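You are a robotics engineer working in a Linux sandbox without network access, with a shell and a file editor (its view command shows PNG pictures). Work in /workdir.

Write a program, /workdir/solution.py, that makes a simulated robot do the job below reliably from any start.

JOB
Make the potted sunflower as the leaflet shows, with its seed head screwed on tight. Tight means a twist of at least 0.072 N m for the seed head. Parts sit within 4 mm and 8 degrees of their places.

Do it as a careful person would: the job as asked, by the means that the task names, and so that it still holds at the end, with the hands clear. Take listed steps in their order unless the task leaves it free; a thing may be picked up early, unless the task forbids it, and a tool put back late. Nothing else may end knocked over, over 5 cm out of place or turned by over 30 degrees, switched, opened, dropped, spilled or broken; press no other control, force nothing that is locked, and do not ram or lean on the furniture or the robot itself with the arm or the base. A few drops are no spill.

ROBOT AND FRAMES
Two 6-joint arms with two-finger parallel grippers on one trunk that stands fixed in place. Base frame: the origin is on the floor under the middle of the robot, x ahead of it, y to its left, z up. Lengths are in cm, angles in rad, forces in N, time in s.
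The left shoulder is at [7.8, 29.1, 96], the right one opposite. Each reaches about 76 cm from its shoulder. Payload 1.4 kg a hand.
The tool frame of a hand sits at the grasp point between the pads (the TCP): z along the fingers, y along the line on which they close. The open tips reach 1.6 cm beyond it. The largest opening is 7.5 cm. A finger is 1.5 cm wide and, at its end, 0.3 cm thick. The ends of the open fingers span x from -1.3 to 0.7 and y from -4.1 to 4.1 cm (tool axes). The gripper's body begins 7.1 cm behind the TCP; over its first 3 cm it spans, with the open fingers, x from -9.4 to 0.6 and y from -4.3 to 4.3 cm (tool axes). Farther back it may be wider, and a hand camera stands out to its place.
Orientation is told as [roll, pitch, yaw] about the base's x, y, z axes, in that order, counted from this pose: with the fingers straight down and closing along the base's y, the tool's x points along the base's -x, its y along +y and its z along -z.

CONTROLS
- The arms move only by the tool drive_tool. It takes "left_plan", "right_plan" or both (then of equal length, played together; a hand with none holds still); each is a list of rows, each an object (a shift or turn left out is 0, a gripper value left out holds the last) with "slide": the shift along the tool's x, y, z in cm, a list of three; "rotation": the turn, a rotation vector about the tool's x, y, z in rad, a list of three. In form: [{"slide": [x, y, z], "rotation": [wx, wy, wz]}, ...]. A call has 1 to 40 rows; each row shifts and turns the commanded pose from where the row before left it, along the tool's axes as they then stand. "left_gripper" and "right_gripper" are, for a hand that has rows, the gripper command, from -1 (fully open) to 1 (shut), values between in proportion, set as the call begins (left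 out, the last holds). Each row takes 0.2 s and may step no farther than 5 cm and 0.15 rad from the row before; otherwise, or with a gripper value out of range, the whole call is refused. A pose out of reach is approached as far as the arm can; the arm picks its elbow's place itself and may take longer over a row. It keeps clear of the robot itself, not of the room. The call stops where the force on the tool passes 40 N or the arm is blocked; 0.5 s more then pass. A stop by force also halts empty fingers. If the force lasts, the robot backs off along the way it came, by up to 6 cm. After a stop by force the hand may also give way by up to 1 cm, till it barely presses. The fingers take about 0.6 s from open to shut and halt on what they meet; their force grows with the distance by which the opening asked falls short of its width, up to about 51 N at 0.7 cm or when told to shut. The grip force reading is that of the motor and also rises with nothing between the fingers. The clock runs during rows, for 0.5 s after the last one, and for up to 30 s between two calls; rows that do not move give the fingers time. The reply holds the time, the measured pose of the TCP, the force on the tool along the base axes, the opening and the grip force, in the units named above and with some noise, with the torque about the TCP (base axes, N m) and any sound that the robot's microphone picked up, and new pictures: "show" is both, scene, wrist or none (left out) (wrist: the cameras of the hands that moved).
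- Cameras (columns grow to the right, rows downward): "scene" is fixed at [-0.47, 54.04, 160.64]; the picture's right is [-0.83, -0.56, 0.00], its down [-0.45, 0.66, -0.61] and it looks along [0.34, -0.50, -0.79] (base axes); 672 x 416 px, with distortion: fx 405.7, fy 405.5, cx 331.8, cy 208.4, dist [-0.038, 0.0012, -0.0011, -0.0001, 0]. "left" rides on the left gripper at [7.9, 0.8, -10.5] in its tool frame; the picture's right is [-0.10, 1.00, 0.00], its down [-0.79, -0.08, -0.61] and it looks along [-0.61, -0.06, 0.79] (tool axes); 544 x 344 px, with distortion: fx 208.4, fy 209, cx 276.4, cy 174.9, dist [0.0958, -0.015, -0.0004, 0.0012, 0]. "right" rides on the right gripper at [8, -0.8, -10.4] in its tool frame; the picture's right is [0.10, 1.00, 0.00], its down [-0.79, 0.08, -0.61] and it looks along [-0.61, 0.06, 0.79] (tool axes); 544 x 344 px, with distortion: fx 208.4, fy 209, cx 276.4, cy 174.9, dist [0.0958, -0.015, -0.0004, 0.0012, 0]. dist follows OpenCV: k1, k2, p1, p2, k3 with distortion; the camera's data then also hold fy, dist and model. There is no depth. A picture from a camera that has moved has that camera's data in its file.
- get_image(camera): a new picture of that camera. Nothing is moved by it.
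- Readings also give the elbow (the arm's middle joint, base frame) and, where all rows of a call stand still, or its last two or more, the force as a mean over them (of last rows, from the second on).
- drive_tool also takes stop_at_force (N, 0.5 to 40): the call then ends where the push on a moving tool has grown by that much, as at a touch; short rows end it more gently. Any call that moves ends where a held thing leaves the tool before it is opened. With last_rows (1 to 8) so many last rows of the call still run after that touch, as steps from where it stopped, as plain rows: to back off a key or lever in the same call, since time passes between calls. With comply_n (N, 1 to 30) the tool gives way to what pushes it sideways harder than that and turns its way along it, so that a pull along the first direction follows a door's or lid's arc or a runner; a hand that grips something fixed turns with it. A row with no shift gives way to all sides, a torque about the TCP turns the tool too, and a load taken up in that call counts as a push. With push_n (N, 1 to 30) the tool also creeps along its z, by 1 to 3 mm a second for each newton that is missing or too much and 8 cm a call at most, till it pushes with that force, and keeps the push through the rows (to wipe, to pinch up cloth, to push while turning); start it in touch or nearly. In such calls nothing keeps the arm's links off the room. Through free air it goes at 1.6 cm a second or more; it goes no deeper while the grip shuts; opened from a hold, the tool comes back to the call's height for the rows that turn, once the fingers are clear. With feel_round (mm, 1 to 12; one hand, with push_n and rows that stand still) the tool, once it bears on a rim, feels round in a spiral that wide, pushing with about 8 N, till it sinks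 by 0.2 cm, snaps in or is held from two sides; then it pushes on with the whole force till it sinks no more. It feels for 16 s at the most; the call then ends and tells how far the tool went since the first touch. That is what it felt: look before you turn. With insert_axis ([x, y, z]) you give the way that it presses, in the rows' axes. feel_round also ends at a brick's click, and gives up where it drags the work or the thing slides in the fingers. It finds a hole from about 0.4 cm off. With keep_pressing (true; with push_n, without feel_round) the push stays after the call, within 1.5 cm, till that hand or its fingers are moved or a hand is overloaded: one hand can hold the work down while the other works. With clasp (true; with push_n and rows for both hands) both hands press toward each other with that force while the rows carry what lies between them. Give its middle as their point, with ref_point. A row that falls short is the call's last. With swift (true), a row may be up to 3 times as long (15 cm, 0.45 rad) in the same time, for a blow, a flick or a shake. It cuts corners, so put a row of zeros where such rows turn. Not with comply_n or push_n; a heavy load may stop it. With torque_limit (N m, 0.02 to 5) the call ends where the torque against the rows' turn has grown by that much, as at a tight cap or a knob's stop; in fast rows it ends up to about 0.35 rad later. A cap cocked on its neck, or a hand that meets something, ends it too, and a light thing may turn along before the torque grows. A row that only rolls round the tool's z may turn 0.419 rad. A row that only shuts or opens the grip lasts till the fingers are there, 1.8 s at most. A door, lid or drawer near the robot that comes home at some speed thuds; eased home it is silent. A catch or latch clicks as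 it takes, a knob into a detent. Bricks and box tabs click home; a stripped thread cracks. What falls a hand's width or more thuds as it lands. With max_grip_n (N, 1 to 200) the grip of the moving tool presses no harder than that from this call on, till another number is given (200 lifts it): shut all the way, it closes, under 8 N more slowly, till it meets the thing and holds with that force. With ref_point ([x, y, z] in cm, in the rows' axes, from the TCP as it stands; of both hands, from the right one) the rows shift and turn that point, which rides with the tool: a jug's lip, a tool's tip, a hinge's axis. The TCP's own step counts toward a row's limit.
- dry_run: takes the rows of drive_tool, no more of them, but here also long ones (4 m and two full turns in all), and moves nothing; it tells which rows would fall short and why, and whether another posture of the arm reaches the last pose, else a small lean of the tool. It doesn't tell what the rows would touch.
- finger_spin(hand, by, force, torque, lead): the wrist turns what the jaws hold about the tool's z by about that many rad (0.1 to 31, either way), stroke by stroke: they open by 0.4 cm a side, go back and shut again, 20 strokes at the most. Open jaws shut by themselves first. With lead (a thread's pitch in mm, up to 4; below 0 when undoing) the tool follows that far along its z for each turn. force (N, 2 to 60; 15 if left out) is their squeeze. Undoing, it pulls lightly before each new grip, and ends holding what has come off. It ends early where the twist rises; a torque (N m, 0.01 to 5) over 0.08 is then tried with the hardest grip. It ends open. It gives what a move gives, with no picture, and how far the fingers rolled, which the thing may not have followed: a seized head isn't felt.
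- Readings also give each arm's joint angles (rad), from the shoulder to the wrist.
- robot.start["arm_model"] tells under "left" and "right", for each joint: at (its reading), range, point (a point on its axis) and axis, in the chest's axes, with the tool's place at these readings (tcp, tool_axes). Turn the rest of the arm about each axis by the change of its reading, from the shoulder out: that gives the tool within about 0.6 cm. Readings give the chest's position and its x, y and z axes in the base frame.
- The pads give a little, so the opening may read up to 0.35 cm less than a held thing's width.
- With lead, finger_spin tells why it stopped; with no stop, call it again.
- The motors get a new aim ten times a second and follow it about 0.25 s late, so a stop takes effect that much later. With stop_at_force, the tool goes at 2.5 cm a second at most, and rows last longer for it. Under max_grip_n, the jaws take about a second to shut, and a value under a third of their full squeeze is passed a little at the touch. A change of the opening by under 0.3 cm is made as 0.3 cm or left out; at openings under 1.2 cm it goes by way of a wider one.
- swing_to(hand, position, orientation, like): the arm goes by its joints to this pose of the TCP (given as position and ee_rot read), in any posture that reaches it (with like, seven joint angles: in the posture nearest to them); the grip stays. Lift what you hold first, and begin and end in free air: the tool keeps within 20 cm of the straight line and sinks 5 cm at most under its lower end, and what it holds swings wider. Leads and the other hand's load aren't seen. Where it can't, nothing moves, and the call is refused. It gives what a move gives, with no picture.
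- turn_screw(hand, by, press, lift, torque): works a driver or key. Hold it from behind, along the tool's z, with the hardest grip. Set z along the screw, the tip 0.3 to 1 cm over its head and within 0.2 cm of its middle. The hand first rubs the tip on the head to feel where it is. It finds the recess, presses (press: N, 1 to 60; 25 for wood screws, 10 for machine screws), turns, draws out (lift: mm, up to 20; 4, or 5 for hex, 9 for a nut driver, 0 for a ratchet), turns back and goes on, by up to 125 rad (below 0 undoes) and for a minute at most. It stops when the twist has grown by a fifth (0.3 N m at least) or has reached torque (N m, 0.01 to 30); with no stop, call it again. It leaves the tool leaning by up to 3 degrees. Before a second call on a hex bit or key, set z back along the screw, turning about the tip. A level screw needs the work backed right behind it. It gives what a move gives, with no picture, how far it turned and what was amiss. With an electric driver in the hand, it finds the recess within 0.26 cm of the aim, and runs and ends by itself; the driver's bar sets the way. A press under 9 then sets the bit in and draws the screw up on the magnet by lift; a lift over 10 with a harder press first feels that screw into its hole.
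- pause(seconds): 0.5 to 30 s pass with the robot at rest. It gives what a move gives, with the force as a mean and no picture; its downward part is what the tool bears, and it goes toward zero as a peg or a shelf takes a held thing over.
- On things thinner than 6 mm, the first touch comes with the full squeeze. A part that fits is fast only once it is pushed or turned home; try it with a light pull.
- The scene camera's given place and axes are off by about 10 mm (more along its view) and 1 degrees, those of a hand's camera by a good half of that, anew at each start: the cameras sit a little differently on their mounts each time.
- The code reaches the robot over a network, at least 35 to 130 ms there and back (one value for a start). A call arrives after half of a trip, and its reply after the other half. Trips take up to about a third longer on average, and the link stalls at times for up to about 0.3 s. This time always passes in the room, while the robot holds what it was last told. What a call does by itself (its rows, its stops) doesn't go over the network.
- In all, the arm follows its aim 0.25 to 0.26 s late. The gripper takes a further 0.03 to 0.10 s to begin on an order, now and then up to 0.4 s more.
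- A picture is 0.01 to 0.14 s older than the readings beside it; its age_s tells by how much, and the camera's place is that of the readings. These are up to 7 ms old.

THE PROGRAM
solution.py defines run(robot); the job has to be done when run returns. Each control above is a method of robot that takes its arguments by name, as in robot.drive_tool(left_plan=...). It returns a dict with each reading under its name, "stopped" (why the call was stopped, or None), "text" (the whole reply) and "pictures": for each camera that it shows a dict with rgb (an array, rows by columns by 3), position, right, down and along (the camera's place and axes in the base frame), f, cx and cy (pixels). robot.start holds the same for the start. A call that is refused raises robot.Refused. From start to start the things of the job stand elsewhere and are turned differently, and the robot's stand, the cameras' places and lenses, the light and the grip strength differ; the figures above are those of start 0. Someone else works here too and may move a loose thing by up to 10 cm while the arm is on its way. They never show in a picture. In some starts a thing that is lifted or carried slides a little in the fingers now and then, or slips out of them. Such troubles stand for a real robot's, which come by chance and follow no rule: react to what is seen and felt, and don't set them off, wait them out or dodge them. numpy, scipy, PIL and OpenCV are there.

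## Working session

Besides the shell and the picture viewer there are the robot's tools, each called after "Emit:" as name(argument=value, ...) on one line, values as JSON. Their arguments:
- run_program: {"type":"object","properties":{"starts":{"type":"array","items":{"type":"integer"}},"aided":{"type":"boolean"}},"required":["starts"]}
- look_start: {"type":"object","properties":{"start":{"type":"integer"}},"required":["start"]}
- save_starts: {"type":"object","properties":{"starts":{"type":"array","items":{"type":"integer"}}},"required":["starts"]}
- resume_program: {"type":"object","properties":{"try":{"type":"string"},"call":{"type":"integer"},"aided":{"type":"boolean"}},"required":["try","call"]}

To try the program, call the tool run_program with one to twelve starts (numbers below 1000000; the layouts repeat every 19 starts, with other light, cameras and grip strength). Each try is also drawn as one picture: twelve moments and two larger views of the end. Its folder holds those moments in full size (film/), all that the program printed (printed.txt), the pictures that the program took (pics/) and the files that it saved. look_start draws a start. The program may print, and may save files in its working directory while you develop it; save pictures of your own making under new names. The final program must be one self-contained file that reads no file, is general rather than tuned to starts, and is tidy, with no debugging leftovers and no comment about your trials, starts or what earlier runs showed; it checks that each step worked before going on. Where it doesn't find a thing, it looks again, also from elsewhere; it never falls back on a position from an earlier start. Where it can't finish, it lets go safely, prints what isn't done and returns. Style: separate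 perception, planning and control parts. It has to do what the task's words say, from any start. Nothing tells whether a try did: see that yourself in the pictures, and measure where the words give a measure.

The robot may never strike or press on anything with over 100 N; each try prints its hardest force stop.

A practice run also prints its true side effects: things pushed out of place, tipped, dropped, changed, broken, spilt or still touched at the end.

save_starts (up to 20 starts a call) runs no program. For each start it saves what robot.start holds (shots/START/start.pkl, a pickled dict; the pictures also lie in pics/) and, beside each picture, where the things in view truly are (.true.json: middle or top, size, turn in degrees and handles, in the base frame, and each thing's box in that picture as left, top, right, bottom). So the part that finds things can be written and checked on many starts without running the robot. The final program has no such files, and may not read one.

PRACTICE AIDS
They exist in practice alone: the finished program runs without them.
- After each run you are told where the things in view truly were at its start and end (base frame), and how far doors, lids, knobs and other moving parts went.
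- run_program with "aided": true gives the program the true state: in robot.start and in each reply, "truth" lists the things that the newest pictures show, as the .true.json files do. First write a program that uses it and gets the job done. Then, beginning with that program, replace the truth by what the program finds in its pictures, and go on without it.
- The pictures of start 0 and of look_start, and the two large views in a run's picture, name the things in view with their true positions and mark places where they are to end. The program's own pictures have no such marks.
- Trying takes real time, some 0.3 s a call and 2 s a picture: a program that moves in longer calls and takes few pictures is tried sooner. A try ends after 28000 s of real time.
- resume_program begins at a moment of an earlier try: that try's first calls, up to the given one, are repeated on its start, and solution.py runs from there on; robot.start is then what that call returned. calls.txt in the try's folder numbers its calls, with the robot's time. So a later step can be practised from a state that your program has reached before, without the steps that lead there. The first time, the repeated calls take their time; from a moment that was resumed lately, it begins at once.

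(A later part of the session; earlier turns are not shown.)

```bash
cd /workdir; python3 -c "
import json,pickle,numpy as np
T={}
for i in range(19):
    d={}
    for c in ('scene','left','right'):
        for t in json.load(open(f'shots/{i}/pics/000_{c}.true.json'))['things']: d[t['name']]=t
    T[i]=d
names=sorted({n for d in T.values() for n in d})
print(names)
for n in ['plaster-filled flower pot','sunflower stem','leaf pair','large petal ring','small petal ring','seed head','petal board','stem board']:
    print(n)
    print(' size',{tuple(T[i][n]['size']) for i in T if n in T[i]})
    for i in range(19):
        t=T[i].get(n)
        if t: print('  ',i,*t['centre'],t['yaw'],t['tilt'] or '',end=' |')
    print()
for i in range(19):
    s=pickle.load(open(f'shots/{i}/start.pkl','rb'))
    p=s['pictures']
    print(i,s['left_position'],s['right_position'],p['scene']['position'],p['scene']['f'],p['left']['f'],p['left']['rgb'].shape,p['scene']['rgb'].shape)
"
```

```text
['calyx', 'glue gun cord', 'glue gun plug', 'green floral tape roll', 'green pipe cleaner', 'green stem wire', 'large lilac petal', 'large petal ring', 'leaf pair', 'lilac offcut', 'petal board', 'plaster-filled flower pot', 'pliers', 'seed head', 'small lilac petal', 'small petal ring', 'spare glue stick', 'stem board', 'sunflower leaflet', 'sunflower stem', 'tan rubber band', 'white stamen bunch']
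plaster-filled flower pot
 size {(11.4, 11.4, 8.8)}
   0 53.8 5.6 79.4 78.0  |   1 55.5 7.5 79.4 14.0  |   2 42.7 -10.3 79.4 -105.0  |   3 50.0 -3.7 79.4 121.0  |   4 38.2 4.3 79.4 -103.0  |   5 43.0 -4.0 79.4 20.0  |   6 47.5 1.5 79.4 -90.0  |   7 61.1 2.6 79.4 -83.0  |   8 44.8 -4.4 79.4 -100.0  |   9 49.2 4.6 79.4 92.0  |   10 53.6 -1.7 79.4 105.0  |   11 45.6 -9.8 79.4 -93.0  |   12 49.2 3.8 79.4 4.0  |   13 54.0 11.6 79.4 51.0  |   14 53.8 1.4 79.4 87.0  |   15 51.1 -3.2 79.4 -54.0  |   16 44.3 -3.9 79.4 -163.0  |   17 61.9 6.1 79.4 27.0  |   18 49.2 1.8 79.4 170.0  |
sunflower stem
 size {(1.7, 1.7, 19.6)}
   0 49.2 -27.7 85.6 -81.0  |   1 54.0 -25.0 85.6 -87.0  |   2 37.7 -43.9 85.6 -102.0  |   3 48.1 -41.5 85.6 -100.0  |   4 40.5 -28.5 85.6 -88.0  |   5 38.0 -39.6 85.6 -83.0  |   6 49.2 -29.8 85.6 -81.0  |   7 50.9 -36.4 85.6 -99.0  |   8 37.8 -36.5 85.6 -90.0  |   9 48.5 -28.8 85.6 -102.0  |   10 54.0 -38.9 85.6 -74.0  |   11 35.0 -47.5 85.6 -93.0  |   12 46.1 -33.2 85.6 -84.0  |   13 51.4 -20.6 85.6 -90.0  |   14 51.8 -33.0 85.6 -114.0  |   15 40.3 -41.4 85.6 -95.0  |   16 46.7 -36.8 85.6 -84.0  |   17 52.6 -31.6 85.6 -86.0  |   18 43.7 -33.1 85.6 -82.0  |
leaf pair
 size {(14.4, 3.4, 2.2)}
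   0 41.5 -31.4 76.9 -75.0  |   1 39.2 -27.2 76.7 -59.0 17 |   2 27.6 -27.8 76.9 61.0  |   3 38.6 -22.7 76.9 -123.0  |   4 22.4 -10.5 76.1 99.0  |   5 30.0 -30.2 76.9 178.0  |   6 38.4 -34.3 76.9 58.0  |   7 38.7 -37.1 76.9 -126.0  |   8 36.7 -42.2 76.5 -178.0 25 |   9 47.9 -22.5 76.9 -18.0  |   10 51.2 -31.5 76.9 -130.0  |   11 23.5 -44.5 76.9 -178.0  |   12 27.5 -27.6 76.1 -101.0  |   13 40.4 -24.7 76.9 -171.0  |   14 46.7 -16.1 76.9 61.0  |   15 29.1 -42.5 76.9 164.0  |   16 38.9 -37.6 76.9 111.0  |   17 39.9 -31.3 76.9 -102.0 2 |   18 32.4 -36.6 76.9 -48.0  |
large petal ring
 size {(12.4, 12.4, 1.7)}
   0 33.9 37.6 76.6 8.0  |   1 50.3 32.1 76.7 103.0  |   2 34.5 30.5 76.6 -123.0  |   3 35.3 31.3 76.6 -159.0  |   4 37.0 42.7 76.6 92.0  |   5 37.3 28.3 76.7 175.0 2 |   6 36.9 39.6 76.7 144.0 1 |   7 47.6 38.4 76.6 96.0  |   8 23.9 31.2 76.6 72.0  |   9 35.7 34.7 76.6 161.0  |   10 39.6 35.3 76.4 116.0 13 |   11 27.2 22.6 76.6 -75.0  |   12 41.8 38.9 76.6 83.0  |   13 36.7 50.3 76.6 122.0  |   14 43.0 38.5 76.6 -118.0  |   15 35.4 34.4 76.5 147.0 14 |   16 34.7 33.5 76.6 -91.0 16 |   17 51.7 38.1 76.7 -164.0  |   18 35.1 40.0 76.4 107.0 14 |
small petal ring
 size {(9.2, 8.8, 1.7)}
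   0 42.6 -14.9 76.6 26.0  |   1 53.9 -18.3 76.6 0.0  |   2 42.2 -36.3 76.6 1.0  |   3 52.9 -28.2 76.6 168.0  |   4 36.3 -19.3 76.6 11.0  |   5 23.1 -21.0 76.6 107.0  |   6 43.1 -10.6 76.6 174.0  |   7 45.7 -14.0 76.6 -109.0  |   8 42.0 -22.2 76.6 112.0  |   9 40.0 -10.5 76.6 129.0  |   10 54.2 -17.6 76.4 -79.0 16 |   11 31.2 -34.2 76.6 73.0  |   12 45.3 -23.8 76.6 -69.0  |   13 52.2 -10.7 76.6 -35.0  |   14 57.2 -22.1 76.6 -39.0  |   15 45.0 -29.0 76.6 100.0  |   16 37.7 -21.4 76.6 -177.0  |   17 53.3 -20.3 76.6 89.0  |   18 47.5 -15.3 76.3 -68.0 16 |
seed head
 size {(4.0, 4.0, 1.9)}
   0 33.6 19.8 76.7 76.0  |   1 37.2 18.7 76.6 -43.0 21 |   2 27.9 3.7 76.4 -139.0 14 |   3 35.2 17.4 76.7 108.0  |   4 23.9 36.0 76.5 95.0 16 |   5 26.1 5.7 76.4 -126.0 15 |   6 32.4 2.9 75.9 -114.0  |   7 38.9 11.3 76.6 -100.0 19 |   8 26.4 14.8 76.7 140.0  |   9 39.0 16.2 75.9 145.0  |   10 40.2 13.8 76.7 -22.0  |   11 40.6 19.8 76.7 57.0  |   12 27.5 20.0 76.7 -47.0 24 |   13 35.5 37.6 76.7 -160.0  |   14 39.8 19.8 76.7 -142.0  |   15 34.5 8.2 76.7 -46.0  |   16 27.5 23.3 76.7 103.0  |   17 55.1 22.7 76.7 -17.0  |   18 31.6 22.6 76.7 24.0  |
petal board
 size {(27.0, 19.0, 1.5)}
   0 40.9 30.8 75.7 -92.0  |   1 47.2 30.5 75.7 -90.0  |   2 32.2 18.9 75.7 -87.0  |   3 43.1 23.8 75.7 -82.0  |   4 34.6 31.0 75.7 -89.0  |   5 33.3 20.5 75.7 -90.0  |   6 39.7 30.9 75.7 -90.0  |   7 48.3 25.5 75.7 -90.0  |   8 31.1 20.3 75.7 -90.0  |   9 43.7 32.2 75.7 -95.0  |   10 43.3 20.5 75.7 -90.0  |   11 33.2 14.2 75.7 -87.0  |   12 37.5 25.9 75.7 -91.0  |   13 42.3 39.0 75.7 -81.0  |   14 48.8 28.5 75.7 -96.0  |   15 37.3 20.2 75.7 -89.0  |   16 36.7 19.7 75.7 -85.0  |   17 47.7 29.6 75.7 -93.0  |   18 37.3 25.4 75.7 -91.0  |
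stem board
 size {(27.0, 19.0, 3.5)}
   0 43.3 -19.5 76.7 -81.0  |   1 49.1 -16.3 76.7 -87.0  |   2 35.1 -34.2 76.7 -102.0  |   3 45.3 -31.8 76.7 -100.0  |   4 35.7 -19.6 76.7 -88.0  |   5 32.4 -31.2 76.7 -83.0  |   6 43.3 -21.6 76.7 -81.0  |   7 47.9 -26.8 76.7 -99.0  |   8 33.3 -27.5 76.7 -90.0  |   9 45.9 -19.1 76.7 -102.0  |   10 47.2 -31.5 76.7 -74.0  |   11 31.0 -38.2 76.7 -93.0  |   12 40.8 -24.7 76.7 -84.0  |   13 46.9 -11.6 76.7 -90.0  |   14 51.4 -23.0 76.7 -114.0  |   15 36.7 -32.1 76.7 -95.0  |   16 41.3 -28.3 76.7 -84.0  |   17 47.5 -23.0 76.7 -86.0  |   18 38.0 -24.9 76.7 -82.0  |
0 [28.84, 16.97, 100.65] [28.83, -42.53, 100.51] [ -0.47  54.04 160.64] 405.7 208.4 (344, 544, 3) (416, 672, 3)
1 [22.8, 48.55, 103.03] [28.84, -42.89, 100.47] [ 16.02  -4.93 185.88] 424.1 208.4 (344, 544, 3) (416, 672, 3)
2 [25.93, 8.0, 102.69] [29.44, -15.5, 100.74] [  1.67 -86.59 111.33] 541.4 208.4 (344, 544, 3) (416, 672, 3)
3 [24.68, 47.93, 100.32] [27.53, -44.35, 100.49] [-11.93 -58.61 141.81] 541.4 208.4 (344, 544, 3) (416, 672, 3)
4 [32.89, 33.93, 100.6] [49.75, -30.08, 87.48] [-33.5  -89.55 211.  ] 541.4 208.4 (344, 544, 3) (416, 672, 3)
5 [25.85, 9.1, 100.74] [29.73, -14.77, 100.7] [ 19.36 -70.98 146.11] 541.4 208.4 (344, 544, 3) (416, 672, 3)
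6 [29.11, 16.25, 100.54] [25.2, -10.6, 102.62] [ 22.55 -69.02 150.81] 442.9 208.4 (344, 544, 3) (416, 672, 3)
7 [29.32, 16.2, 100.58] [26.46, -6.37, 100.63] [ 17.83 -61.12 158.47] 423.8 208.4 (344, 544, 3) (416, 672, 3)
8 [25.91, 9.08, 100.65] [30.77, -13.01, 100.61] [  1.64 -79.1  140.28] 514.0 208.4 (344, 544, 3) (416, 672, 3)
9 [29.01, 16.24, 100.69] [28.72, -42.66, 100.18] [ 20.16 -13.5  183.16] 502.3 208.4 (344, 544, 3) (416, 672, 3)
10 [30.37, 13.8, 100.81] [27.29, -45.21, 100.44] [ -1.01  72.05 190.53] 527.3 208.4 (344, 544, 3) (416, 672, 3)
11 [27.97, 43.75, 99.96] [28.81, -16.54, 100.56] [-22.47 -96.68 230.3 ] 541.4 208.4 (344, 544, 3) (416, 672, 3)
12 [31.56, 24.05, 100.62] [26.49, -5.21, 100.76] [ 18.16 -18.04 181.03] 424.1 208.4 (344, 544, 3) (416, 672, 3)
13 [29.9, 25.63, 100.64] [39.76, -30.37, 88.36] [-15.82  84.64 187.4 ] 531.2 208.4 (344, 544, 3) (416, 672, 3)
14 [28.95, 16.81, 100.67] [28.78, -42.01, 100.46] [-19.42  84.17 227.64] 541.4 208.4 (344, 544, 3) (416, 672, 3)
15 [29.93, 14.39, 100.7] [25.87, -47.11, 100.43] [-33.74 158.94 225.58] 541.4 208.4 (344, 544, 3) (416, 672, 3)
16 [28.3, 17.59, 100.61] [30.71, -12.75, 100.66] [ -3.38 -15.53 215.86] 541.4 208.4 (344, 544, 3) (416, 672, 3)
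17 [32.49, 22.42, 100.72] [28.35, -42.91, 100.35] [ 28.24  55.11 167.88] 387.3 208.4 (344, 544, 3) (416, 672, 3)
18 [28.9, 16.77, 100.68] [28.34, -42.9, 100.65] [  3.72 -46.67 167.08] 378.3 208.4 (344, 544, 3) (416, 672, 3)
```

```bash
cd /workdir; python3 -c "
import json,pickle,numpy as np
for i in range(19):
    d={}
    for c in ('scene','left','right'):
        for t in json.load(open(f'shots/{i}/pics/000_{c}.true.json'))['things']: d[t['name']]=t
    if 'sunflower leaflet' in d: print(i,d['sunflower leaflet'])
"
```

```text
2 {'name': 'sunflower leaflet', 'centre': [63.3, -9.9, 87.0], 'size': [32.0, 17.8, 23.9], 'yaw': -86.0, 'tilt': 0, 'foot_top_z': [75.0, 99.0], 'box': [196, 198, 366, 353]}
5 {'name': 'sunflower leaflet', 'centre': [63.6, -4.9, 87.0], 'size': [32.0, 17.8, 23.9], 'yaw': -86.0, 'tilt': 0, 'foot_top_z': [75.0, 99.0], 'box': [241, 194, 433, 356]}
8 {'name': 'sunflower leaflet', 'centre': [63.1, -5.2, 87.0], 'size': [32.0, 17.8, 23.9], 'yaw': -89.0, 'tilt': 0, 'foot_top_z': [75.0, 99.0], 'box': [220, 176, 373, 289]}
11 {'name': 'sunflower leaflet', 'centre': [63.9, -9.8, 87.0], 'size': [32.0, 17.8, 23.9], 'yaw': -84.0, 'tilt': 0, 'foot_top_z': [75.0, 99.0], 'box': [210, 188, 335, 297]}
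16 {'name': 'sunflower leaflet', 'centre': [68.1, -4.4, 87.0], 'size': [32.0, 17.8, 23.9], 'yaw': -84.0, 'tilt': 0, 'foot_top_z': [75.0, 99.0], 'box': [221, 201, 333, 286]}
```

Emit:
look_start(start=2)

```text
clock: 0.0
left_position: [25.93, 8.0, 102.69]
left_ee_rot: [-0.016, 0.002, -0.01]
left_ft_force: [0.6, -0.2, -0.2]
left_moment: [-0.05, 0.0, -0.01]
left_grip_width: 7.5
left_grip_force: 0.0
left_joint angles: [0.73, 0.223, 0.0, 1.389, 1.52, 1.559, 0.721]
left_elbow: [11.89, 24.7, 121.69]
right_position: [29.44, -15.5, 100.74]
right_ee_rot: [0.014, 0.0, 0.007]
right_ft_force: [-0.5, 0.2, 0.5]
right_moment: [0.0, 0.01, -0.02]
right_grip_width: 7.5
right_grip_force: 0.0
right_joint angles: [0.475, 0.159, 0.0, 1.546, 1.429, 1.559, 0.468]
right_elbow: [11.5, -27.2, 122.12]
chest position: [-0.01, 0.0, 95.98]
chest axes: [[1.0, -0.0002, 0.0], [0.0002, 1.0, 0.0], [0.0, 0.0, 1.0]]
pictures: runs/002_start2/pics/000_scene.png, runs/002_start2/pics/000_right.png, runs/002_start2/pics/000_left.png
```

```bash
mkdir -p /workdir/dev; cd /workdir; cat > dev/base0.py <<'EOF'
import numpy as np, cv2, pickle, time, os
from scipy.spatial.transform import Rotation as Rot
R0=np.diag([-1.,1,-1])
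def rpy2R(r): return Rot.from_euler('xyz',r).as_matrix()@R0
def R2rpy(R): return Rot.from_matrix(R@R0).as_euler('xyz')
class Bot:
    def __init__(s,robot):
        s.r=robot; s.last=robot.start; s.log=[]
    def note(s,tag,rep):
        s.last={**s.last,**rep}; s.log.append((tag,rep)); return rep
    def pose(s,h): return np.array(s.last[h+'_position']),rpy2R(s.last[h+'_ee_rot'])
    def rows(s,p0,Ra,p1,Rb,step=3.,turn=0.12):
        rv=Rot.from_matrix(Ra.T@Rb).as_rotvec()
        n=max(1,int(np.ceil(max(np.linalg.norm(p1-p0)/step,np.linalg.norm(rv)/turn))))
        out=[];R=Ra
        for i in range(n):
            out.append({'slide':(R.T@(p1-p0)/n).tolist(),'rotation':(rv/n).tolist()})
            R=R@Rot.from_rotvec(rv/n).as_matrix()
        return out
    def go(s,h,p,R=None,tag='go',step=3.,**kw):
        p0,Ra=s.pose(h)
        if R is None: R=Ra
        elif np.shape(R)==(3,): R=rpy2R(R)
        rep=s.note(tag,s.r.drive_tool(**{h+'_plan':s.rows(p0,Ra,np.array(p,float),R,step)},**kw))
        print(tag,h,'want',np.round(p,2),np.round(R2rpy(R),3),'got',rep[h+'_position'],rep[h+'_ee_rot'],'F',rep[h+'_ft_force'],'w',rep[h+'_grip_width'],rep['stopped'],rep['clock'])
        return rep
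    def shot(s,cam,tag):
        return s.note(tag,s.r.get_image(camera=cam))
    def save(s):
        pickle.dump(s.log,open('log.pkl','wb'))
EOF
cat dev/base0.py > solution.py; cat >> solution.py <<'EOF'
def run(robot):
    b=Bot(robot)
    print(os.getcwd(), os.listdir('.'), [a for a in dir(robot) if not a.startswith('_')])
    print(robot.start['truth'])
    b.go('right',[29,-32,104],[0,0,0])
    r=b.go('left',[40,-5,104],[0,0,0],show='both')
    print(r['text']); print(r.keys()); print(r['truth'])
    b.go('left',[52,3,97],[0,-0.3,0],show='wrist')
    b.go('left',[56,3,94],[0,-0.3,0],show='wrist')
    b.go('left',[56,-4,94],[0,-0.3,0],show='wrist')
    b.go('left',[56,-11,94],[0,-0.3,0],show='wrist')
    b.go('left',[56,-18,94],[0,-0.3,0],show='wrist')
    b.go('left',[53,-16,89],[0,-0.3,0],show='wrist')
    b.go('left',[53,-6,89],[0,-0.3,0],show='wrist')
    b.go('left',[42.7,-10.3,95],[0,0,0],show='wrist')
    b.go('left',[42.7,-10.3,88],[0,0,0],show='wrist')
    b.go('left',[42.7,-10.3,95],[0,0,0])
    b.go('left',[37.1,10.6,90],[0,0,0],show='wrist')
    b.go('left',[37.1,10.6,80.5],[0,0,0],show='wrist')
    b.go('left',[27.9,3.7,80.5],[0,0,0],show='wrist')
    b.go('left',[34.5,30.5,80.5],[0,0,0],show='wrist')
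    b.go('right',[27.6,-27.8,90],[0,0,0],show='wrist')
    b.go('right',[27.6,-27.8,81.5],[0,0,0],show='wrist')
    b.go('right',[26,-27.8,104],[0,0,0],show='wrist')
    b.go('right',[37.7,-43.9,104],[0,0,0],show='wrist')
    b.go('right',[37.7,-43.9,99],[0,0,0],show='both')
    r=b.shot('right','x'); print(r['text'],r.keys())
    b.save()
EOF
```

```text
(no output)
```

Emit:
run_program(starts=[2], aided=true)

```text
start 2: the program ran to its end; ended at 28 s after 22 calls; force stops 0; side effects: none; picture: runs/003_start2/film.png
truly, at the start (base frame, cm): plaster-filled flower pot middle [42.7, -10.3, 79.4], turned -105.0 degrees; sunflower stem middle [37.7, -43.9, 85.6], turned -102.0 degrees; leaf pair middle [27.6, -27.8, 76.9], turned 61.0 degrees; calyx middle [37.1, 10.6, 76.4], turned -87.0 degrees; large petal ring middle [34.5, 30.5, 76.6], turned -123.0 degrees; small petal ring middle [42.2, -36.3, 76.6], turned 1.0 degrees; seed head middle [27.9, 3.7, 76.4], turned -139.0 degrees; petal board middle [32.2, 18.9, 75.7], turned -87.0 degrees; stem board middle [35.1, -34.2, 76.7], turned -102.0 degrees; sunflower leaflet middle [63.3, -9.9, 87.0], turned -86.0 degrees; green floral tape roll middle [51.0, 29.5, 75.6], turned -90.0 degrees
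truly, at the end (base frame, cm): plaster-filled flower pot middle [42.7, -10.3, 79.4], turned -105.0 degrees; sunflower stem middle [37.7, -43.9, 85.6], turned -102.0 degrees; leaf pair middle [27.6, -27.8, 76.9], turned 61.0 degrees; calyx middle [37.1, 10.6, 76.4], turned -87.0 degrees; large petal ring middle [34.5, 30.5, 76.6], turned -123.0 degrees; small petal ring middle [42.2, -36.3, 76.6], turned 1.0 degrees; seed head middle [27.9, 3.7, 76.4], turned -139.0 degrees; petal board middle [32.2, 18.9, 75.7], turned -87.0 degrees; green floral tape roll middle [51.0, 29.5, 75.6], turned -90.0 degrees; spare glue stick middle [47.5, 42.0, 75.3], turned -86.0 degrees; pliers middle [54.8, 39.8, 75.8], turned -80.0 degrees; stem board middle [35.1, -34.2, 76.7], turned -102.0 degrees; tan rubber band middle [60.1, -60.1, 75.1]; yellow pipe cleaner flower middle [60.4, 23.1, 76.9], turned -86.0 degrees; green stem wire middle [63.8, -63.1, 75.1], turned -90.0 degrees; pink pipe cleaner flower middle [60.8, 13.0, 76.9], turned -84.0 degrees
 [75.0, 99.0]}]
go left want [52  3 97] [ 0.  -0.3  0. ] got [41.66, 3.99, 99.56] [-0.026, -0.178, 0.003] F [-3.3, 1.2, -1.6] w 7.5 None 4.4
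go left want [56  3 94] [ 0.  -0.3  0. ] got [42.81, 4.05, 99.11] [-0.023, -0.192, 0.003] F [-2.4, 2.4, -0.8] w 7.5 None 5.2
go left want [56 -4 94] [ 0.  -0.3  0. ] got [43.82, 3.49, 98.63] [-0.03, -0.209, 0.003] F [-2.5, 1.6, -1.9] w 7.5 None 6.1
go left want [ 56 -11  94] [ 0.  -0.3  0. ] got [44.21, 3.2, 98.38] [-0.03, -0.218, 0.004] F [-1.2, 0.3, -1.2] w 7.5 None 7.0
go left want [ 56 -18  94] [ 0.  -0.3  0. ] got [44.39, 3.0, 98.19] [-0.03, -0.222, 0.001] F [-0.1, 0.1, 0.0] w 7.5 None 8.3
go left want [ 53 -16  89] [ 0.  -0.3  0. ] got [44.45, 2.82, 97.78] [-0.021, -0.222, -0.002] F [-1.7, 1.2, -1.2] w 7.5 None 9.2
go left want [53 -6 89] [ 0.  -0.3  0. ] got [44.96, 2.31, 97.15] [-0.023, -0.229, -0.003] F [-1.5, 2.0, -0.9] w 7.5 None 10.0
go left want [ 42.7 -10.3  95. ] [0. 0. 0.] got [44.95, 2.01, 97.14] [-0.026, -0.235, -0.007] F [-1.6, 1.3, -0.1] w 7.5 None 10.8
go left want [ 42.7 -10.3  88. ] [0. 0. 0.] got [44.9, 1.39, 97.07] [-0.035, -0.242, 0.0] F [0.2, 0.5, 0.7] w 7.5 None 11.6
go left want [ 42.7 -10.3  95. ] [0. 0. 0.] got [45.12, 0.98, 96.52] [-0.036, -0.243, 0.002] F [-2.1, 1.5, -1.2] w 7.5 None 12.6
go left want [37.1 10.6 90. ] [0. 0. 0.] got [36.34, 10.77, 88.7] [0.05, 0.044, 0.016] F [1.4, -0.9, -0.3] w 7.5 None 14.2
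go left want [37.1 10.6 80.5] [0. 0. 0.] got [37.41, 10.06, 82.04] [-0.014, -0.018, -0.007] F [0.2, -0.4, -0.6] w 7.5 None 15.4
go left want [27.9  3.7 80.5] [0. 0. 0.] got [27.97, 4.28, 79.29] [-0.005, 0.011, -0.03] F [0.8, -0.4, -0.7] w 7.5 None 16.8
go left want [34.5 30.5 80.5] [0. 0. 0.] got [33.4, 30.02, 80.11] [-0.007, -0.007, 0.047] F [-0.7, 0.7, 0.1] w 7.5 None 19.5
go right want [ 27.6 -27.8  90. ] [0. 0. 0.] got [26.89, -28.14, 91.01] [0.002, 0.018, 0.007] F [0.2, -1.1, -0.1] w 7.5 None 21.1
go right want [ 27.6 -27.8  81.5] [0. 0. 0.] got [27.96, -27.62, 81.5] [0.002, -0.005, 0.0] F [0.4, -0.1, 0.4] w 7.5 None 22.6
go right want [ 26.  -27.8 104. ] [0. 0. 0.] got [26.63, -27.56, 102.56] [0.005, -0.042, -0.003] F [-0.2, 0.4, -0.9] w 7.5 None 24.8
go right want [ 37.7 -43.9 104. ] [0. 0. 0.] got [29.46, -32.8, 103.49] [-0.004, -0.02, -0.014] F [-2.3, 1.5, -1.1] w 7.5 None 26.1
go right want [ 37.7 -43.9  99. ] [0. 0. 0.] got [37.99, -43.76, 99.07] [-0.007, 0.0, -0.003] F [-1.9, 0.9, -0.7] w 7.5 None 27.7
taken dict_keys(['stopped', 'text', 'taken', 'truth', 'pictures'])
```

```bash
cd /workdir/runs/003_start2; ls . pics film; head -c 4500 printed.txt; cat calls.txt | cut -c1-250
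```

```text
.:
calls.txt
film
film.png
log.pkl
pics
printed.txt
solution.py

film:
00_0s.png
01_3s.png
02_3s.png
03_8s.png
04_14s.png
05_14s.png
06_19s.png
07_19s.png
08_25s.png
09_28s.png
10_28s.png
11_28s.png

pics:
000_left.json
000_left.png
000_right.json
000_right.png
000_scene.json
000_scene.png
002_left.json
002_left.png
002_scene.json
002_scene.png
003_left.json
003_left.png
004_left.json
004_left.png
005_left.json
005_left.png
006_left.json
006_left.png
007_left.json
007_left.png
009_left.json
009_left.png
010_left.json
010_left.png
011_left.json
011_left.png
012_left.json
012_left.png
014_left.json
014_left.png
016_left.json
016_left.png
017_left.json
017_left.png
018_left.json
018_left.png
020_right.json
020_right.png
021_right.json
021_right.png
022_right.json
022_right.png
024_right.json
024_right.png
025_right.json
025_right.png
025_scene.json
025_scene.png
026_right.json
026_right.png
/workdir/runs/003_start2 ['.link', 'solution.py', 'printed.txt', 'pics'] ['Refused', 'start']
[{'name': 'plaster-filled flower pot', 'centre': [42.7, -10.3, 79.4], 'size': [11.4, 11.4, 8.8], 'yaw': -105.0, 'tilt': 0, 'foot_top_z': [75.0, 83.8]}, {'name': 'sunflower stem', 'centre': [37.7, -43.9, 85.6], 'size': [1.7, 1.7, 19.6], 'yaw': -102.0, 'tilt': 0, 'foot_top_z': [75.8, 95.4]}, {'name': 'leaf pair', 'centre': [27.6, -27.8, 76.9], 'size': [14.4, 3.4, 2.2], 'yaw': 61.0, 'tilt': 0, 'foot_top_z': [75.8, 78.0]}, {'name': 'calyx', 'centre': [37.1, 10.6, 76.4], 'size': [6.4, 5.7, 1.2], 'yaw': -87.0, 'tilt': 0, 'foot_top_z': [75.8, 77.0]}, {'name': 'large petal ring', 'centre': [34.5, 30.5, 76.6], 'size': [12.4, 12.4, 1.7], 'yaw': -123.0, 'tilt': 0, 'foot_top_z': [75.8, 77.5]}, {'name': 'small petal ring', 'centre': [42.2, -36.3, 76.6], 'size': [9.2, 8.8, 1.7], 'yaw': 1.0, 'tilt':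 0, 'foot_top_z': [75.8, 77.5]}, {'name': 'seed head', 'centre': [27.9, 3.7, 76.4], 'size': [4.0, 4.0, 1.9], 'yaw': -139.0, 'tilt': 14, 'foot_top_z': [74.8, 78.0]}, {'name': 'petal board', 'centre': [32.2, 18.9, 75.7], 'size': [27.0, 19.0, 1.5], 'yaw': -87.0, 'tilt': 0, 'foot_top_z': [75.0, 76.5]}, {'name': 'stem board', 'centre': [35.1, -34.2, 76.7], 'size': [27.0, 19.0, 3.5], 'yaw': -102.0, 'tilt': 0, 'foot_top_z': [75.0, 78.5]}, {'name': 'sunflower leaflet', 'centre': [63.3, -9.9, 87.0], 'size': [32.0, 17.8, 23.9], 'yaw': -86.0, 'tilt': 0, 'foot_top_z': [75.0, 99.0]}, {'name': 'green floral tape roll', 'centre': [51.0, 29.5, 75.6], 'size': [6.2, 6.2, 1.2], 'yaw': -90.0, 'tilt': 0, 'foot_top_z': [75.0, 76.2]}]
go right want [ 29 -32 104] [0. 0. 0.] got [29.32, -30.09, 102.91] [0.002, 0.007, -0.012] F [0.6, 0.3, -0.3] w 7.5 None 1.8
go left want [ 40  -5 104] [0. 0. 0.] got [26.97, 7.03, 102.55] [-0.017, 0.0, -0.009] F [-0.8, 0.9, -0.9] w 7.5 None 2.6
clock: 2.6
left_position: [26.97, 7.03, 102.55]
left_ee_rot: [-0.017, 0.0, -0.009]
left_ft_force: [-0.8, 0.9, -0.9]
left_moment: [-0.01, 0.02, 0.01]
left_grip_width: 7.5
left_grip_force: 0.1
left_joint angles: [0.73, 0.279, 0.0, 1.323, 1.527, 1.557, 0.721]
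left_elbow: [12.9, 23.81, 121.4]
left hand out of reach, approached as far as the arm can: row 1 (row 1: joint 4 at its end (1 is at the shoulder); short by 1.0 cm and 0.0 rad)
right_position: [29.28, -30.14, 102.92]
right_ee_rot: [0.002, 0.009, -0.002]
right_ft_force: [-0.5, -0.3, 0.0]
right_moment: [-0.01, -0.05, -0.03]
right_grip_width: 7.5
right_grip_force: 0.0
right_joint angles: [-0.007, 0.04, 0.0, 1.59, 1.52, 1.569, -0.005]
right_elbow: [9.09, -30.01, 122.4]
left joints allow a turn about the tool's z of: [0.349, -1.222]
chest position: [-0.01, 0.0, 95.98]
chest axes: [[1.0, 0.0, 0.0], [0.0, 1.0, 0.0], [0.0, 0.0, 1.0]]
dict_keys(['stopped', 'text', 'clock', 'left_position', 'left_ee_rot', 'left_ft_force', 'left_moment', 'left_grip_width', 'left_grip_force', 'left_joint angles', 'left_elbow', 'left hand out of reach, approached as far as the arm can', 'right_position', 'right_ee_rot', 'right_ft_force', 'right_moment', 'right_grip_width', 'right_grip_force', 'right_joint angles', 'right_elbow', "left joints allow a turn about the tool's z of", 'chest position', 'chest axes', 'truth', 'pictures'])
[{'name': 'plaster-filled flower pot', 'centre': [42.7, -10.3, 79.4], 'size': [11.4, 11.4, 8.8], 'yaw': -105.0, 'tilt': 0, 'foot_top_z': [75.0, 83.8]}, {'name': 'sunflower stem', 'centre': [37.7, -43.9, 85.6], 'size': [1.7, 1.7, 19.6], 'yaw': -102.0, 'tilt': 0, 'foot_top_z': [75.8, 95.4]}, {'name': 'leaf pair', 'centre': [27.6, -27.8, 76.9], 'size': [14.4, 3.4, 2.2], 'yaw': 61.0, 'tilt': 0, 'foot_top_z': [75.8, 78.0]}, {'name': 'calyx', 'centre': [37.1, 10.6, 76.4], 'size': [6.4, 5.7, 1.2], 'yaw': -87.0, 'tilt': 0, 'foot_top_z': [75.8, 77.0]}, {'name': 'large petal ring', 'centre': [34.5, 30.5, 76.6], 'size': [12.4, 12.4, 1.7], 'yaw': -123.0, 'tilt': 0, 'foot_top_z': [75.8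, 77.5]}, {'name': 'small petal ring', 'centre': [42.2, -36.3, 76.6], 'size': [9.2, 8.8, 1.7], 'yaw': 1.0, 'tilt': 0, 'foot_top_z': [75.8, 77.5]}, {'name': 'seed head', 'centre': [27.9, 3.7, 76.4], 'size': [4.0, 4.0, 1.9], 'yaw': -139.0, 'tilt': 14, 'foot_top_z': [74.8, 78.0]}, {'name': 'stem board', 'centre': [35.1, -34.2, 76.7], 'size': [27.0, 19.0, 3.5], 'yaw': -102.0, 'tilt': 0, 'foot_top_z': [75.0, 78.5]}, {'name': 'petal board', 'centre': [32.2, 18.9, 75.7], 'size': [27.0, 19.0, 1.5], 'yaw': -87.0, 'tilt': 0, 'foot_top_z': [75.0, 76.5]}, {'name': 'green floral tape roll', 'c1 1.8 s drive_tool
2 2.6 s drive_tool
3 4.4 s drive_tool
4 5.2 s drive_tool
5 6.1 s drive_tool
6 7.0 s drive_tool
7 8.3 s drive_tool
8 9.2 s drive_tool
9 10.0 s drive_tool
10 10.8 s drive_tool
11 11.6 s drive_tool
12 12.6 s drive_tool
13 14.2 s drive_tool
14 15.4 s drive_tool
15 16.8 s drive_tool
16 19.5 s drive_tool
17 21.1 s drive_tool
18 22.6 s drive_tool
19 24.8 s drive_tool
20 26.1 s drive_tool
21 27.7 s drive_tool
22 27.8 s get_image
```

View /workdir/runs/003_start2/film.png

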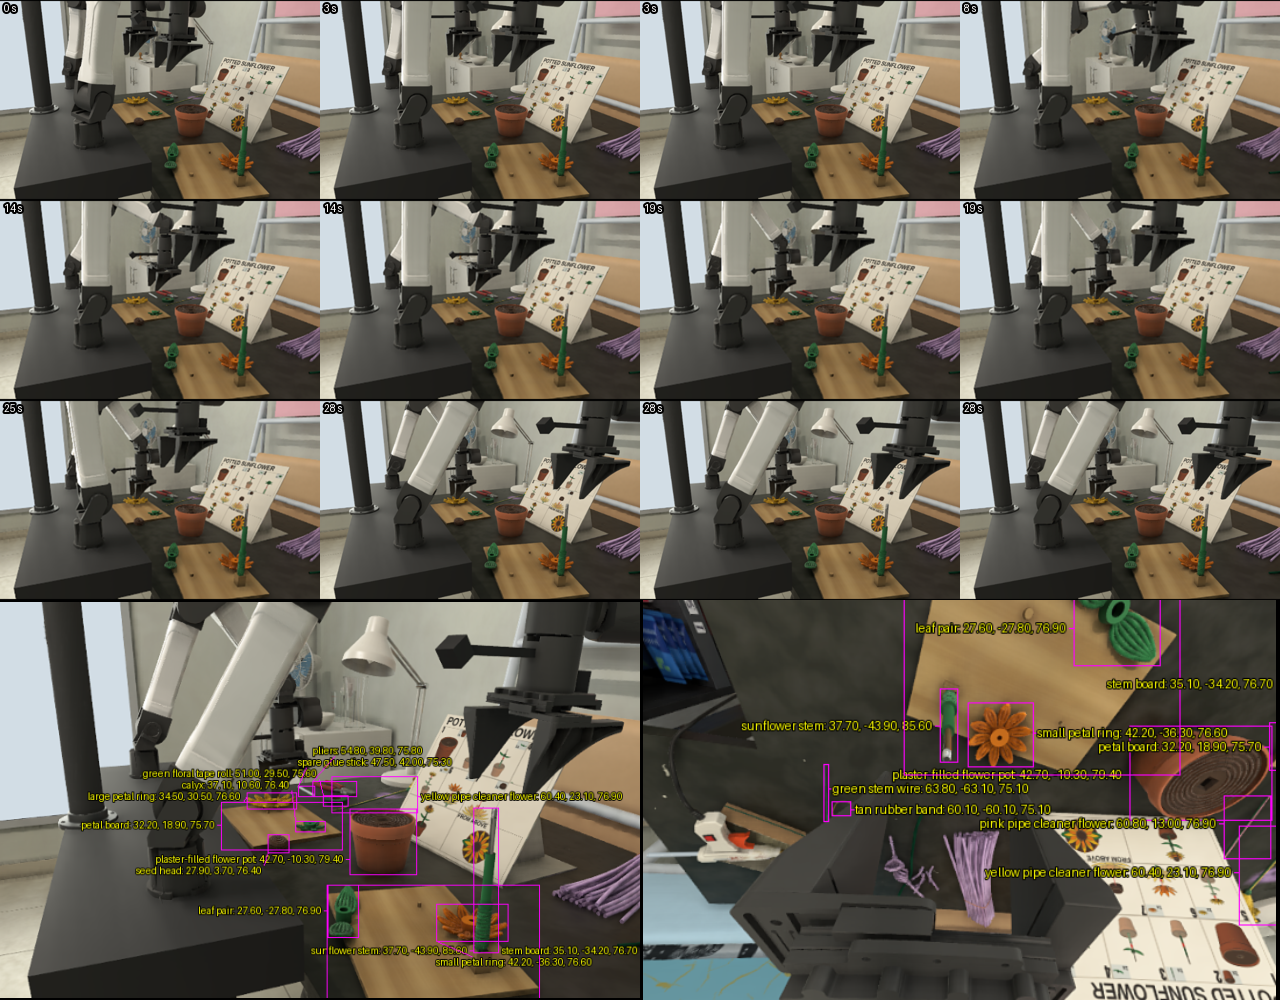

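```bash
cd /workdir/runs/003_start2; python3 -c "
import pickle
L=pickle.load(open('log.pkl','rb'))
for t,r in L[:-1]:
    print(r['clock'],r['left_joint angles'],r['right_joint angles'],[l for l in r['text'].split('\n') if 'reach' in l or 'allow' in l or 'short' in l])
"; cat pics/018_left.json; cd /workdir; python3 -c "
import cv2,numpy as np
d='runs/003_start2/pics/'
ims=[cv2.imread(d+f) for f in ['016_left.png','017_left.png','018_left.png','021_right.png','025_right.png','012_left.png']]
ims=[cv2.resize(i[::-1,::-1],None,fx=1.5,fy=1.5,interpolation=cv2.INTER_CUBIC) for i in ims]
cv2.imwrite('v/a.png',np.vstack([np.hstack(ims[i:i+2]) for i in (0,2,4)]))
"
```

```text
1.8 [0.73, 0.223, 0.0, 1.389, 1.52, 1.557, 0.721] [-0.005, 0.04, 0.0, 1.59, 1.518, 1.569, 0.007] ['right hand out of reach, approached as far as the arm can: row 6 (row 6: joint 4 at its end (1 is at the shoulder); short by 1.9 cm and 0.0 rad)', "right joints allow a turn about the tool's z of: [1.571, -1.571]"]
2.6 [0.73, 0.279, 0.0, 1.323, 1.527, 1.557, 0.721] [-0.007, 0.04, 0.0, 1.59, 1.52, 1.569, -0.005] ['left hand out of reach, approached as far as the arm can: row 1 (row 1: joint 4 at its end (1 is at the shoulder); short by 1.0 cm and 0.0 rad)', "left joints allow a turn about the tool's z of: [0.349, -1.222]"]
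4.4 [0.604, 0.761, 0.0, 0.689, 1.529, 1.649, 0.599] [-0.007, 0.04, 0.0, 1.59, 1.52, 1.569, -0.005] ['left hand out of reach, approached as far as the arm can: row 6 (row 6: joint 4 at its end (1 is at the shoulder); short by 2.1 cm and 0.017 rad)', "left joints allow a turn about the tool's z of: [0.0, -1.396]"]
5.2 [0.593, 0.803, 0.0, 0.634, 1.532, 1.66, 0.586] [-0.007, 0.04, 0.0, 1.588, 1.52, 1.569, -0.005] ['left hand out of reach, approached as far as the arm can: row 1 (row 1: joint 4 at its end (1 is at the shoulder); short by 0.9 cm and 0.0 rad)', "left joints allow a turn about the tool's z of: [0.0, -1.396]"]
6.1 [0.593, 0.859, 0.0, 0.553, 1.539, 1.663, 0.585] [-0.007, 0.04, 0.0, 1.588, 1.52, 1.569, -0.005] ['left hand out of reach, approached as far as the arm can: row 1 (row 1: joint 4 at its end (1 is at the shoulder); short by 1.9 cm and 0.017 rad)', "left joints allow a turn about the tool's z of: [0.0, -1.396]"]
7.0 [0.595, 0.881, 0.0, 0.522, 1.541, 1.669, 0.586] [-0.007, 0.04, 0.0, 1.588, 1.52, 1.569, -0.005] ['left hand out of reach, approached as far as the arm can: row 1 (row 1: joint 4 at its end (1 is at the shoulder); short by 1.9 cm and 0.0 rad)', "left joints allow a turn about the tool's z of: [0.0, -1.396]"]
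8.3 [0.597, 0.895, 0.0, 0.503, 1.543, 1.67, 0.586] [-0.007, 0.04, 0.0, 1.588, 1.52, 1.569, -0.005] ['left hand out of reach, approached as far as the arm can: row 1 (row 1: joint 4 at its end (1 is at the shoulder); short by 2.4 cm and 0.0 rad)', "left joints allow a turn about the tool's z of: [0.0, -1.396]"]
9.2 [0.602, 0.908, 0.0, 0.496, 1.541, 1.679, 0.586] [-0.007, 0.04, 0.0, 1.588, 1.52, 1.569, -0.005] ['left hand out of reach, approached as far as the arm can: row 1 (row 1: joint 4 at its end (1 is at the shoulder); short by 2.0 cm and 0.0 rad)', "left joints allow a turn about the tool's z of: [0.0, -1.396]"]
10.0 [0.606, 0.948, 0.0, 0.447, 1.545, 1.681, 0.588] [-0.007, 0.04, 0.0, 1.588, 1.52, 1.569, -0.005] ['left hand out of reach, approached as far as the arm can: row 1 (row 1: joint 4 at its end (1 is at the shoulder); short by 1.6 cm and 0.0 rad)', "left joints allow a turn about the tool's z of: [0.0, -1.396]"]
10.8 [0.611, 0.949, 0.0, 0.445, 1.538, 1.682, 0.59] [-0.007, 0.04, 0.0, 1.588, 1.52, 1.569, -0.005] ['left hand out of reach, approached as far as the arm can: row 1 (row 1: joint 4 at its end (1 is at the shoulder); short by 2.3 cm and 0.035 rad)', "left joints allow a turn about the tool's z of: [0.0, -1.396]"]
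11.6 [0.621, 0.946, 0.0, 0.456, 1.52, 1.682, 0.604] [-0.007, 0.04, 0.0, 1.588, 1.52, 1.569, -0.005] ['left hand out of reach, approached as far as the arm can: row 1 (row 1: joint 4 at its end (1 is at the shoulder); short by 1.7 cm and 0.035 rad)', "left joints allow a turn about the tool's z of: [0.0, -1.396]"]
12.6 [0.625, 0.977, 0.0, 0.419, 1.527, 1.681, 0.609] [-0.007, 0.04, 0.0, 1.588, 1.52, 1.569, -0.005] ['left hand out of reach, approached as far as the arm can: row 1 (row 1: joint 4 at its end (1 is at the shoulder); short by 2.1 cm and 0.052 rad)', "left joints allow a turn about the tool's z of: [0.0, -1.396]"]
14.2 [0.513, 0.586, 0.0, 1.445, 1.173, 1.592, 0.527] [-0.007, 0.038, 0.0, 1.588, 1.52, 1.569, -0.005] ["left joints allow a turn about the tool's z of: [2.618, -1.571]"]
15.4 [0.506, 0.642, 0.0, 1.621, 0.857, 1.566, 0.499] [-0.007, 0.038, 0.0, 1.588, 1.522, 1.569, -0.005] ["left joints allow a turn about the tool's z of: [2.618, -1.571]"]
16.8 [0.771, 0.585, 0.0, 1.85, 0.71, 1.56, 0.74] [-0.007, 0.038, 0.0, 1.587, 1.522, 1.569, -0.005] ["left joints allow a turn about the tool's z of: [2.967, -1.222]"]
19.5 [-0.01, 0.4, 0.0, 2.107, 0.628, 1.564, 0.037] [-0.009, 0.038, 0.0, 1.587, 1.522, 1.569, -0.005] ["left joints allow a turn about the tool's z of: [2.094, -2.094]"]
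21.1 [-0.014, 0.4, 0.0, 2.105, 0.628, 1.56, 0.01] [0.073, -0.012, 0.0, 2.122, 1.047, 1.567, 0.066] ["right joints allow a turn about the tool's z of: [2.094, -2.269]"]
22.6 [-0.014, 0.4, 0.0, 2.105, 0.628, 1.56, 0.01] [0.089, 0.195, 0.0, 2.321, 0.62, 1.569, 0.087] ["right joints allow a turn about the tool's z of: [2.094, -2.269]"]
24.8 [-0.014, 0.4, 0.0, 2.103, 0.628, 1.56, 0.01] [0.096, -0.101, 0.0, 1.733, 1.468, 1.569, 0.099] ["right joints allow a turn about the tool's z of: [1.396, -1.571]"]
26.1 [-0.014, 0.4, 0.0, 2.103, 0.628, 1.56, 0.01] [-0.101, 0.033, 0.0, 1.569, 1.52, 1.573, -0.086] ['right hand out of reach, approached as far as the arm can: row 3 (row 3: joint 4 at its end (1 is at the shoulder); short by 1.9 cm and 0.017 rad)', "right joints allow a turn about the tool's z of: [1.92, -1.745]"]
27.7 [-0.014, 0.398, 0.0, 2.103, 0.628, 1.56, 0.01] [-0.36, 0.466, 0.0, 1.204, 1.468, 1.578, -0.356] ["right joints allow a turn about the tool's z of: [2.443, -1.745]"]
{"position": [25.43, 30.48, 90.59], "right": [0.0511, 0.9987, -0.006], "down": [0.7856, -0.0366, 0.6177], "along": [0.6167, -0.0362, -0.7865], "f": 208.4, "cx": 276.4, "cy": 174.9, "fy": 209.0, "dist": [0.0958, -0.015, -0.0004, 0.0012, 0], "model": "radial", "age_s": 0.02}
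```

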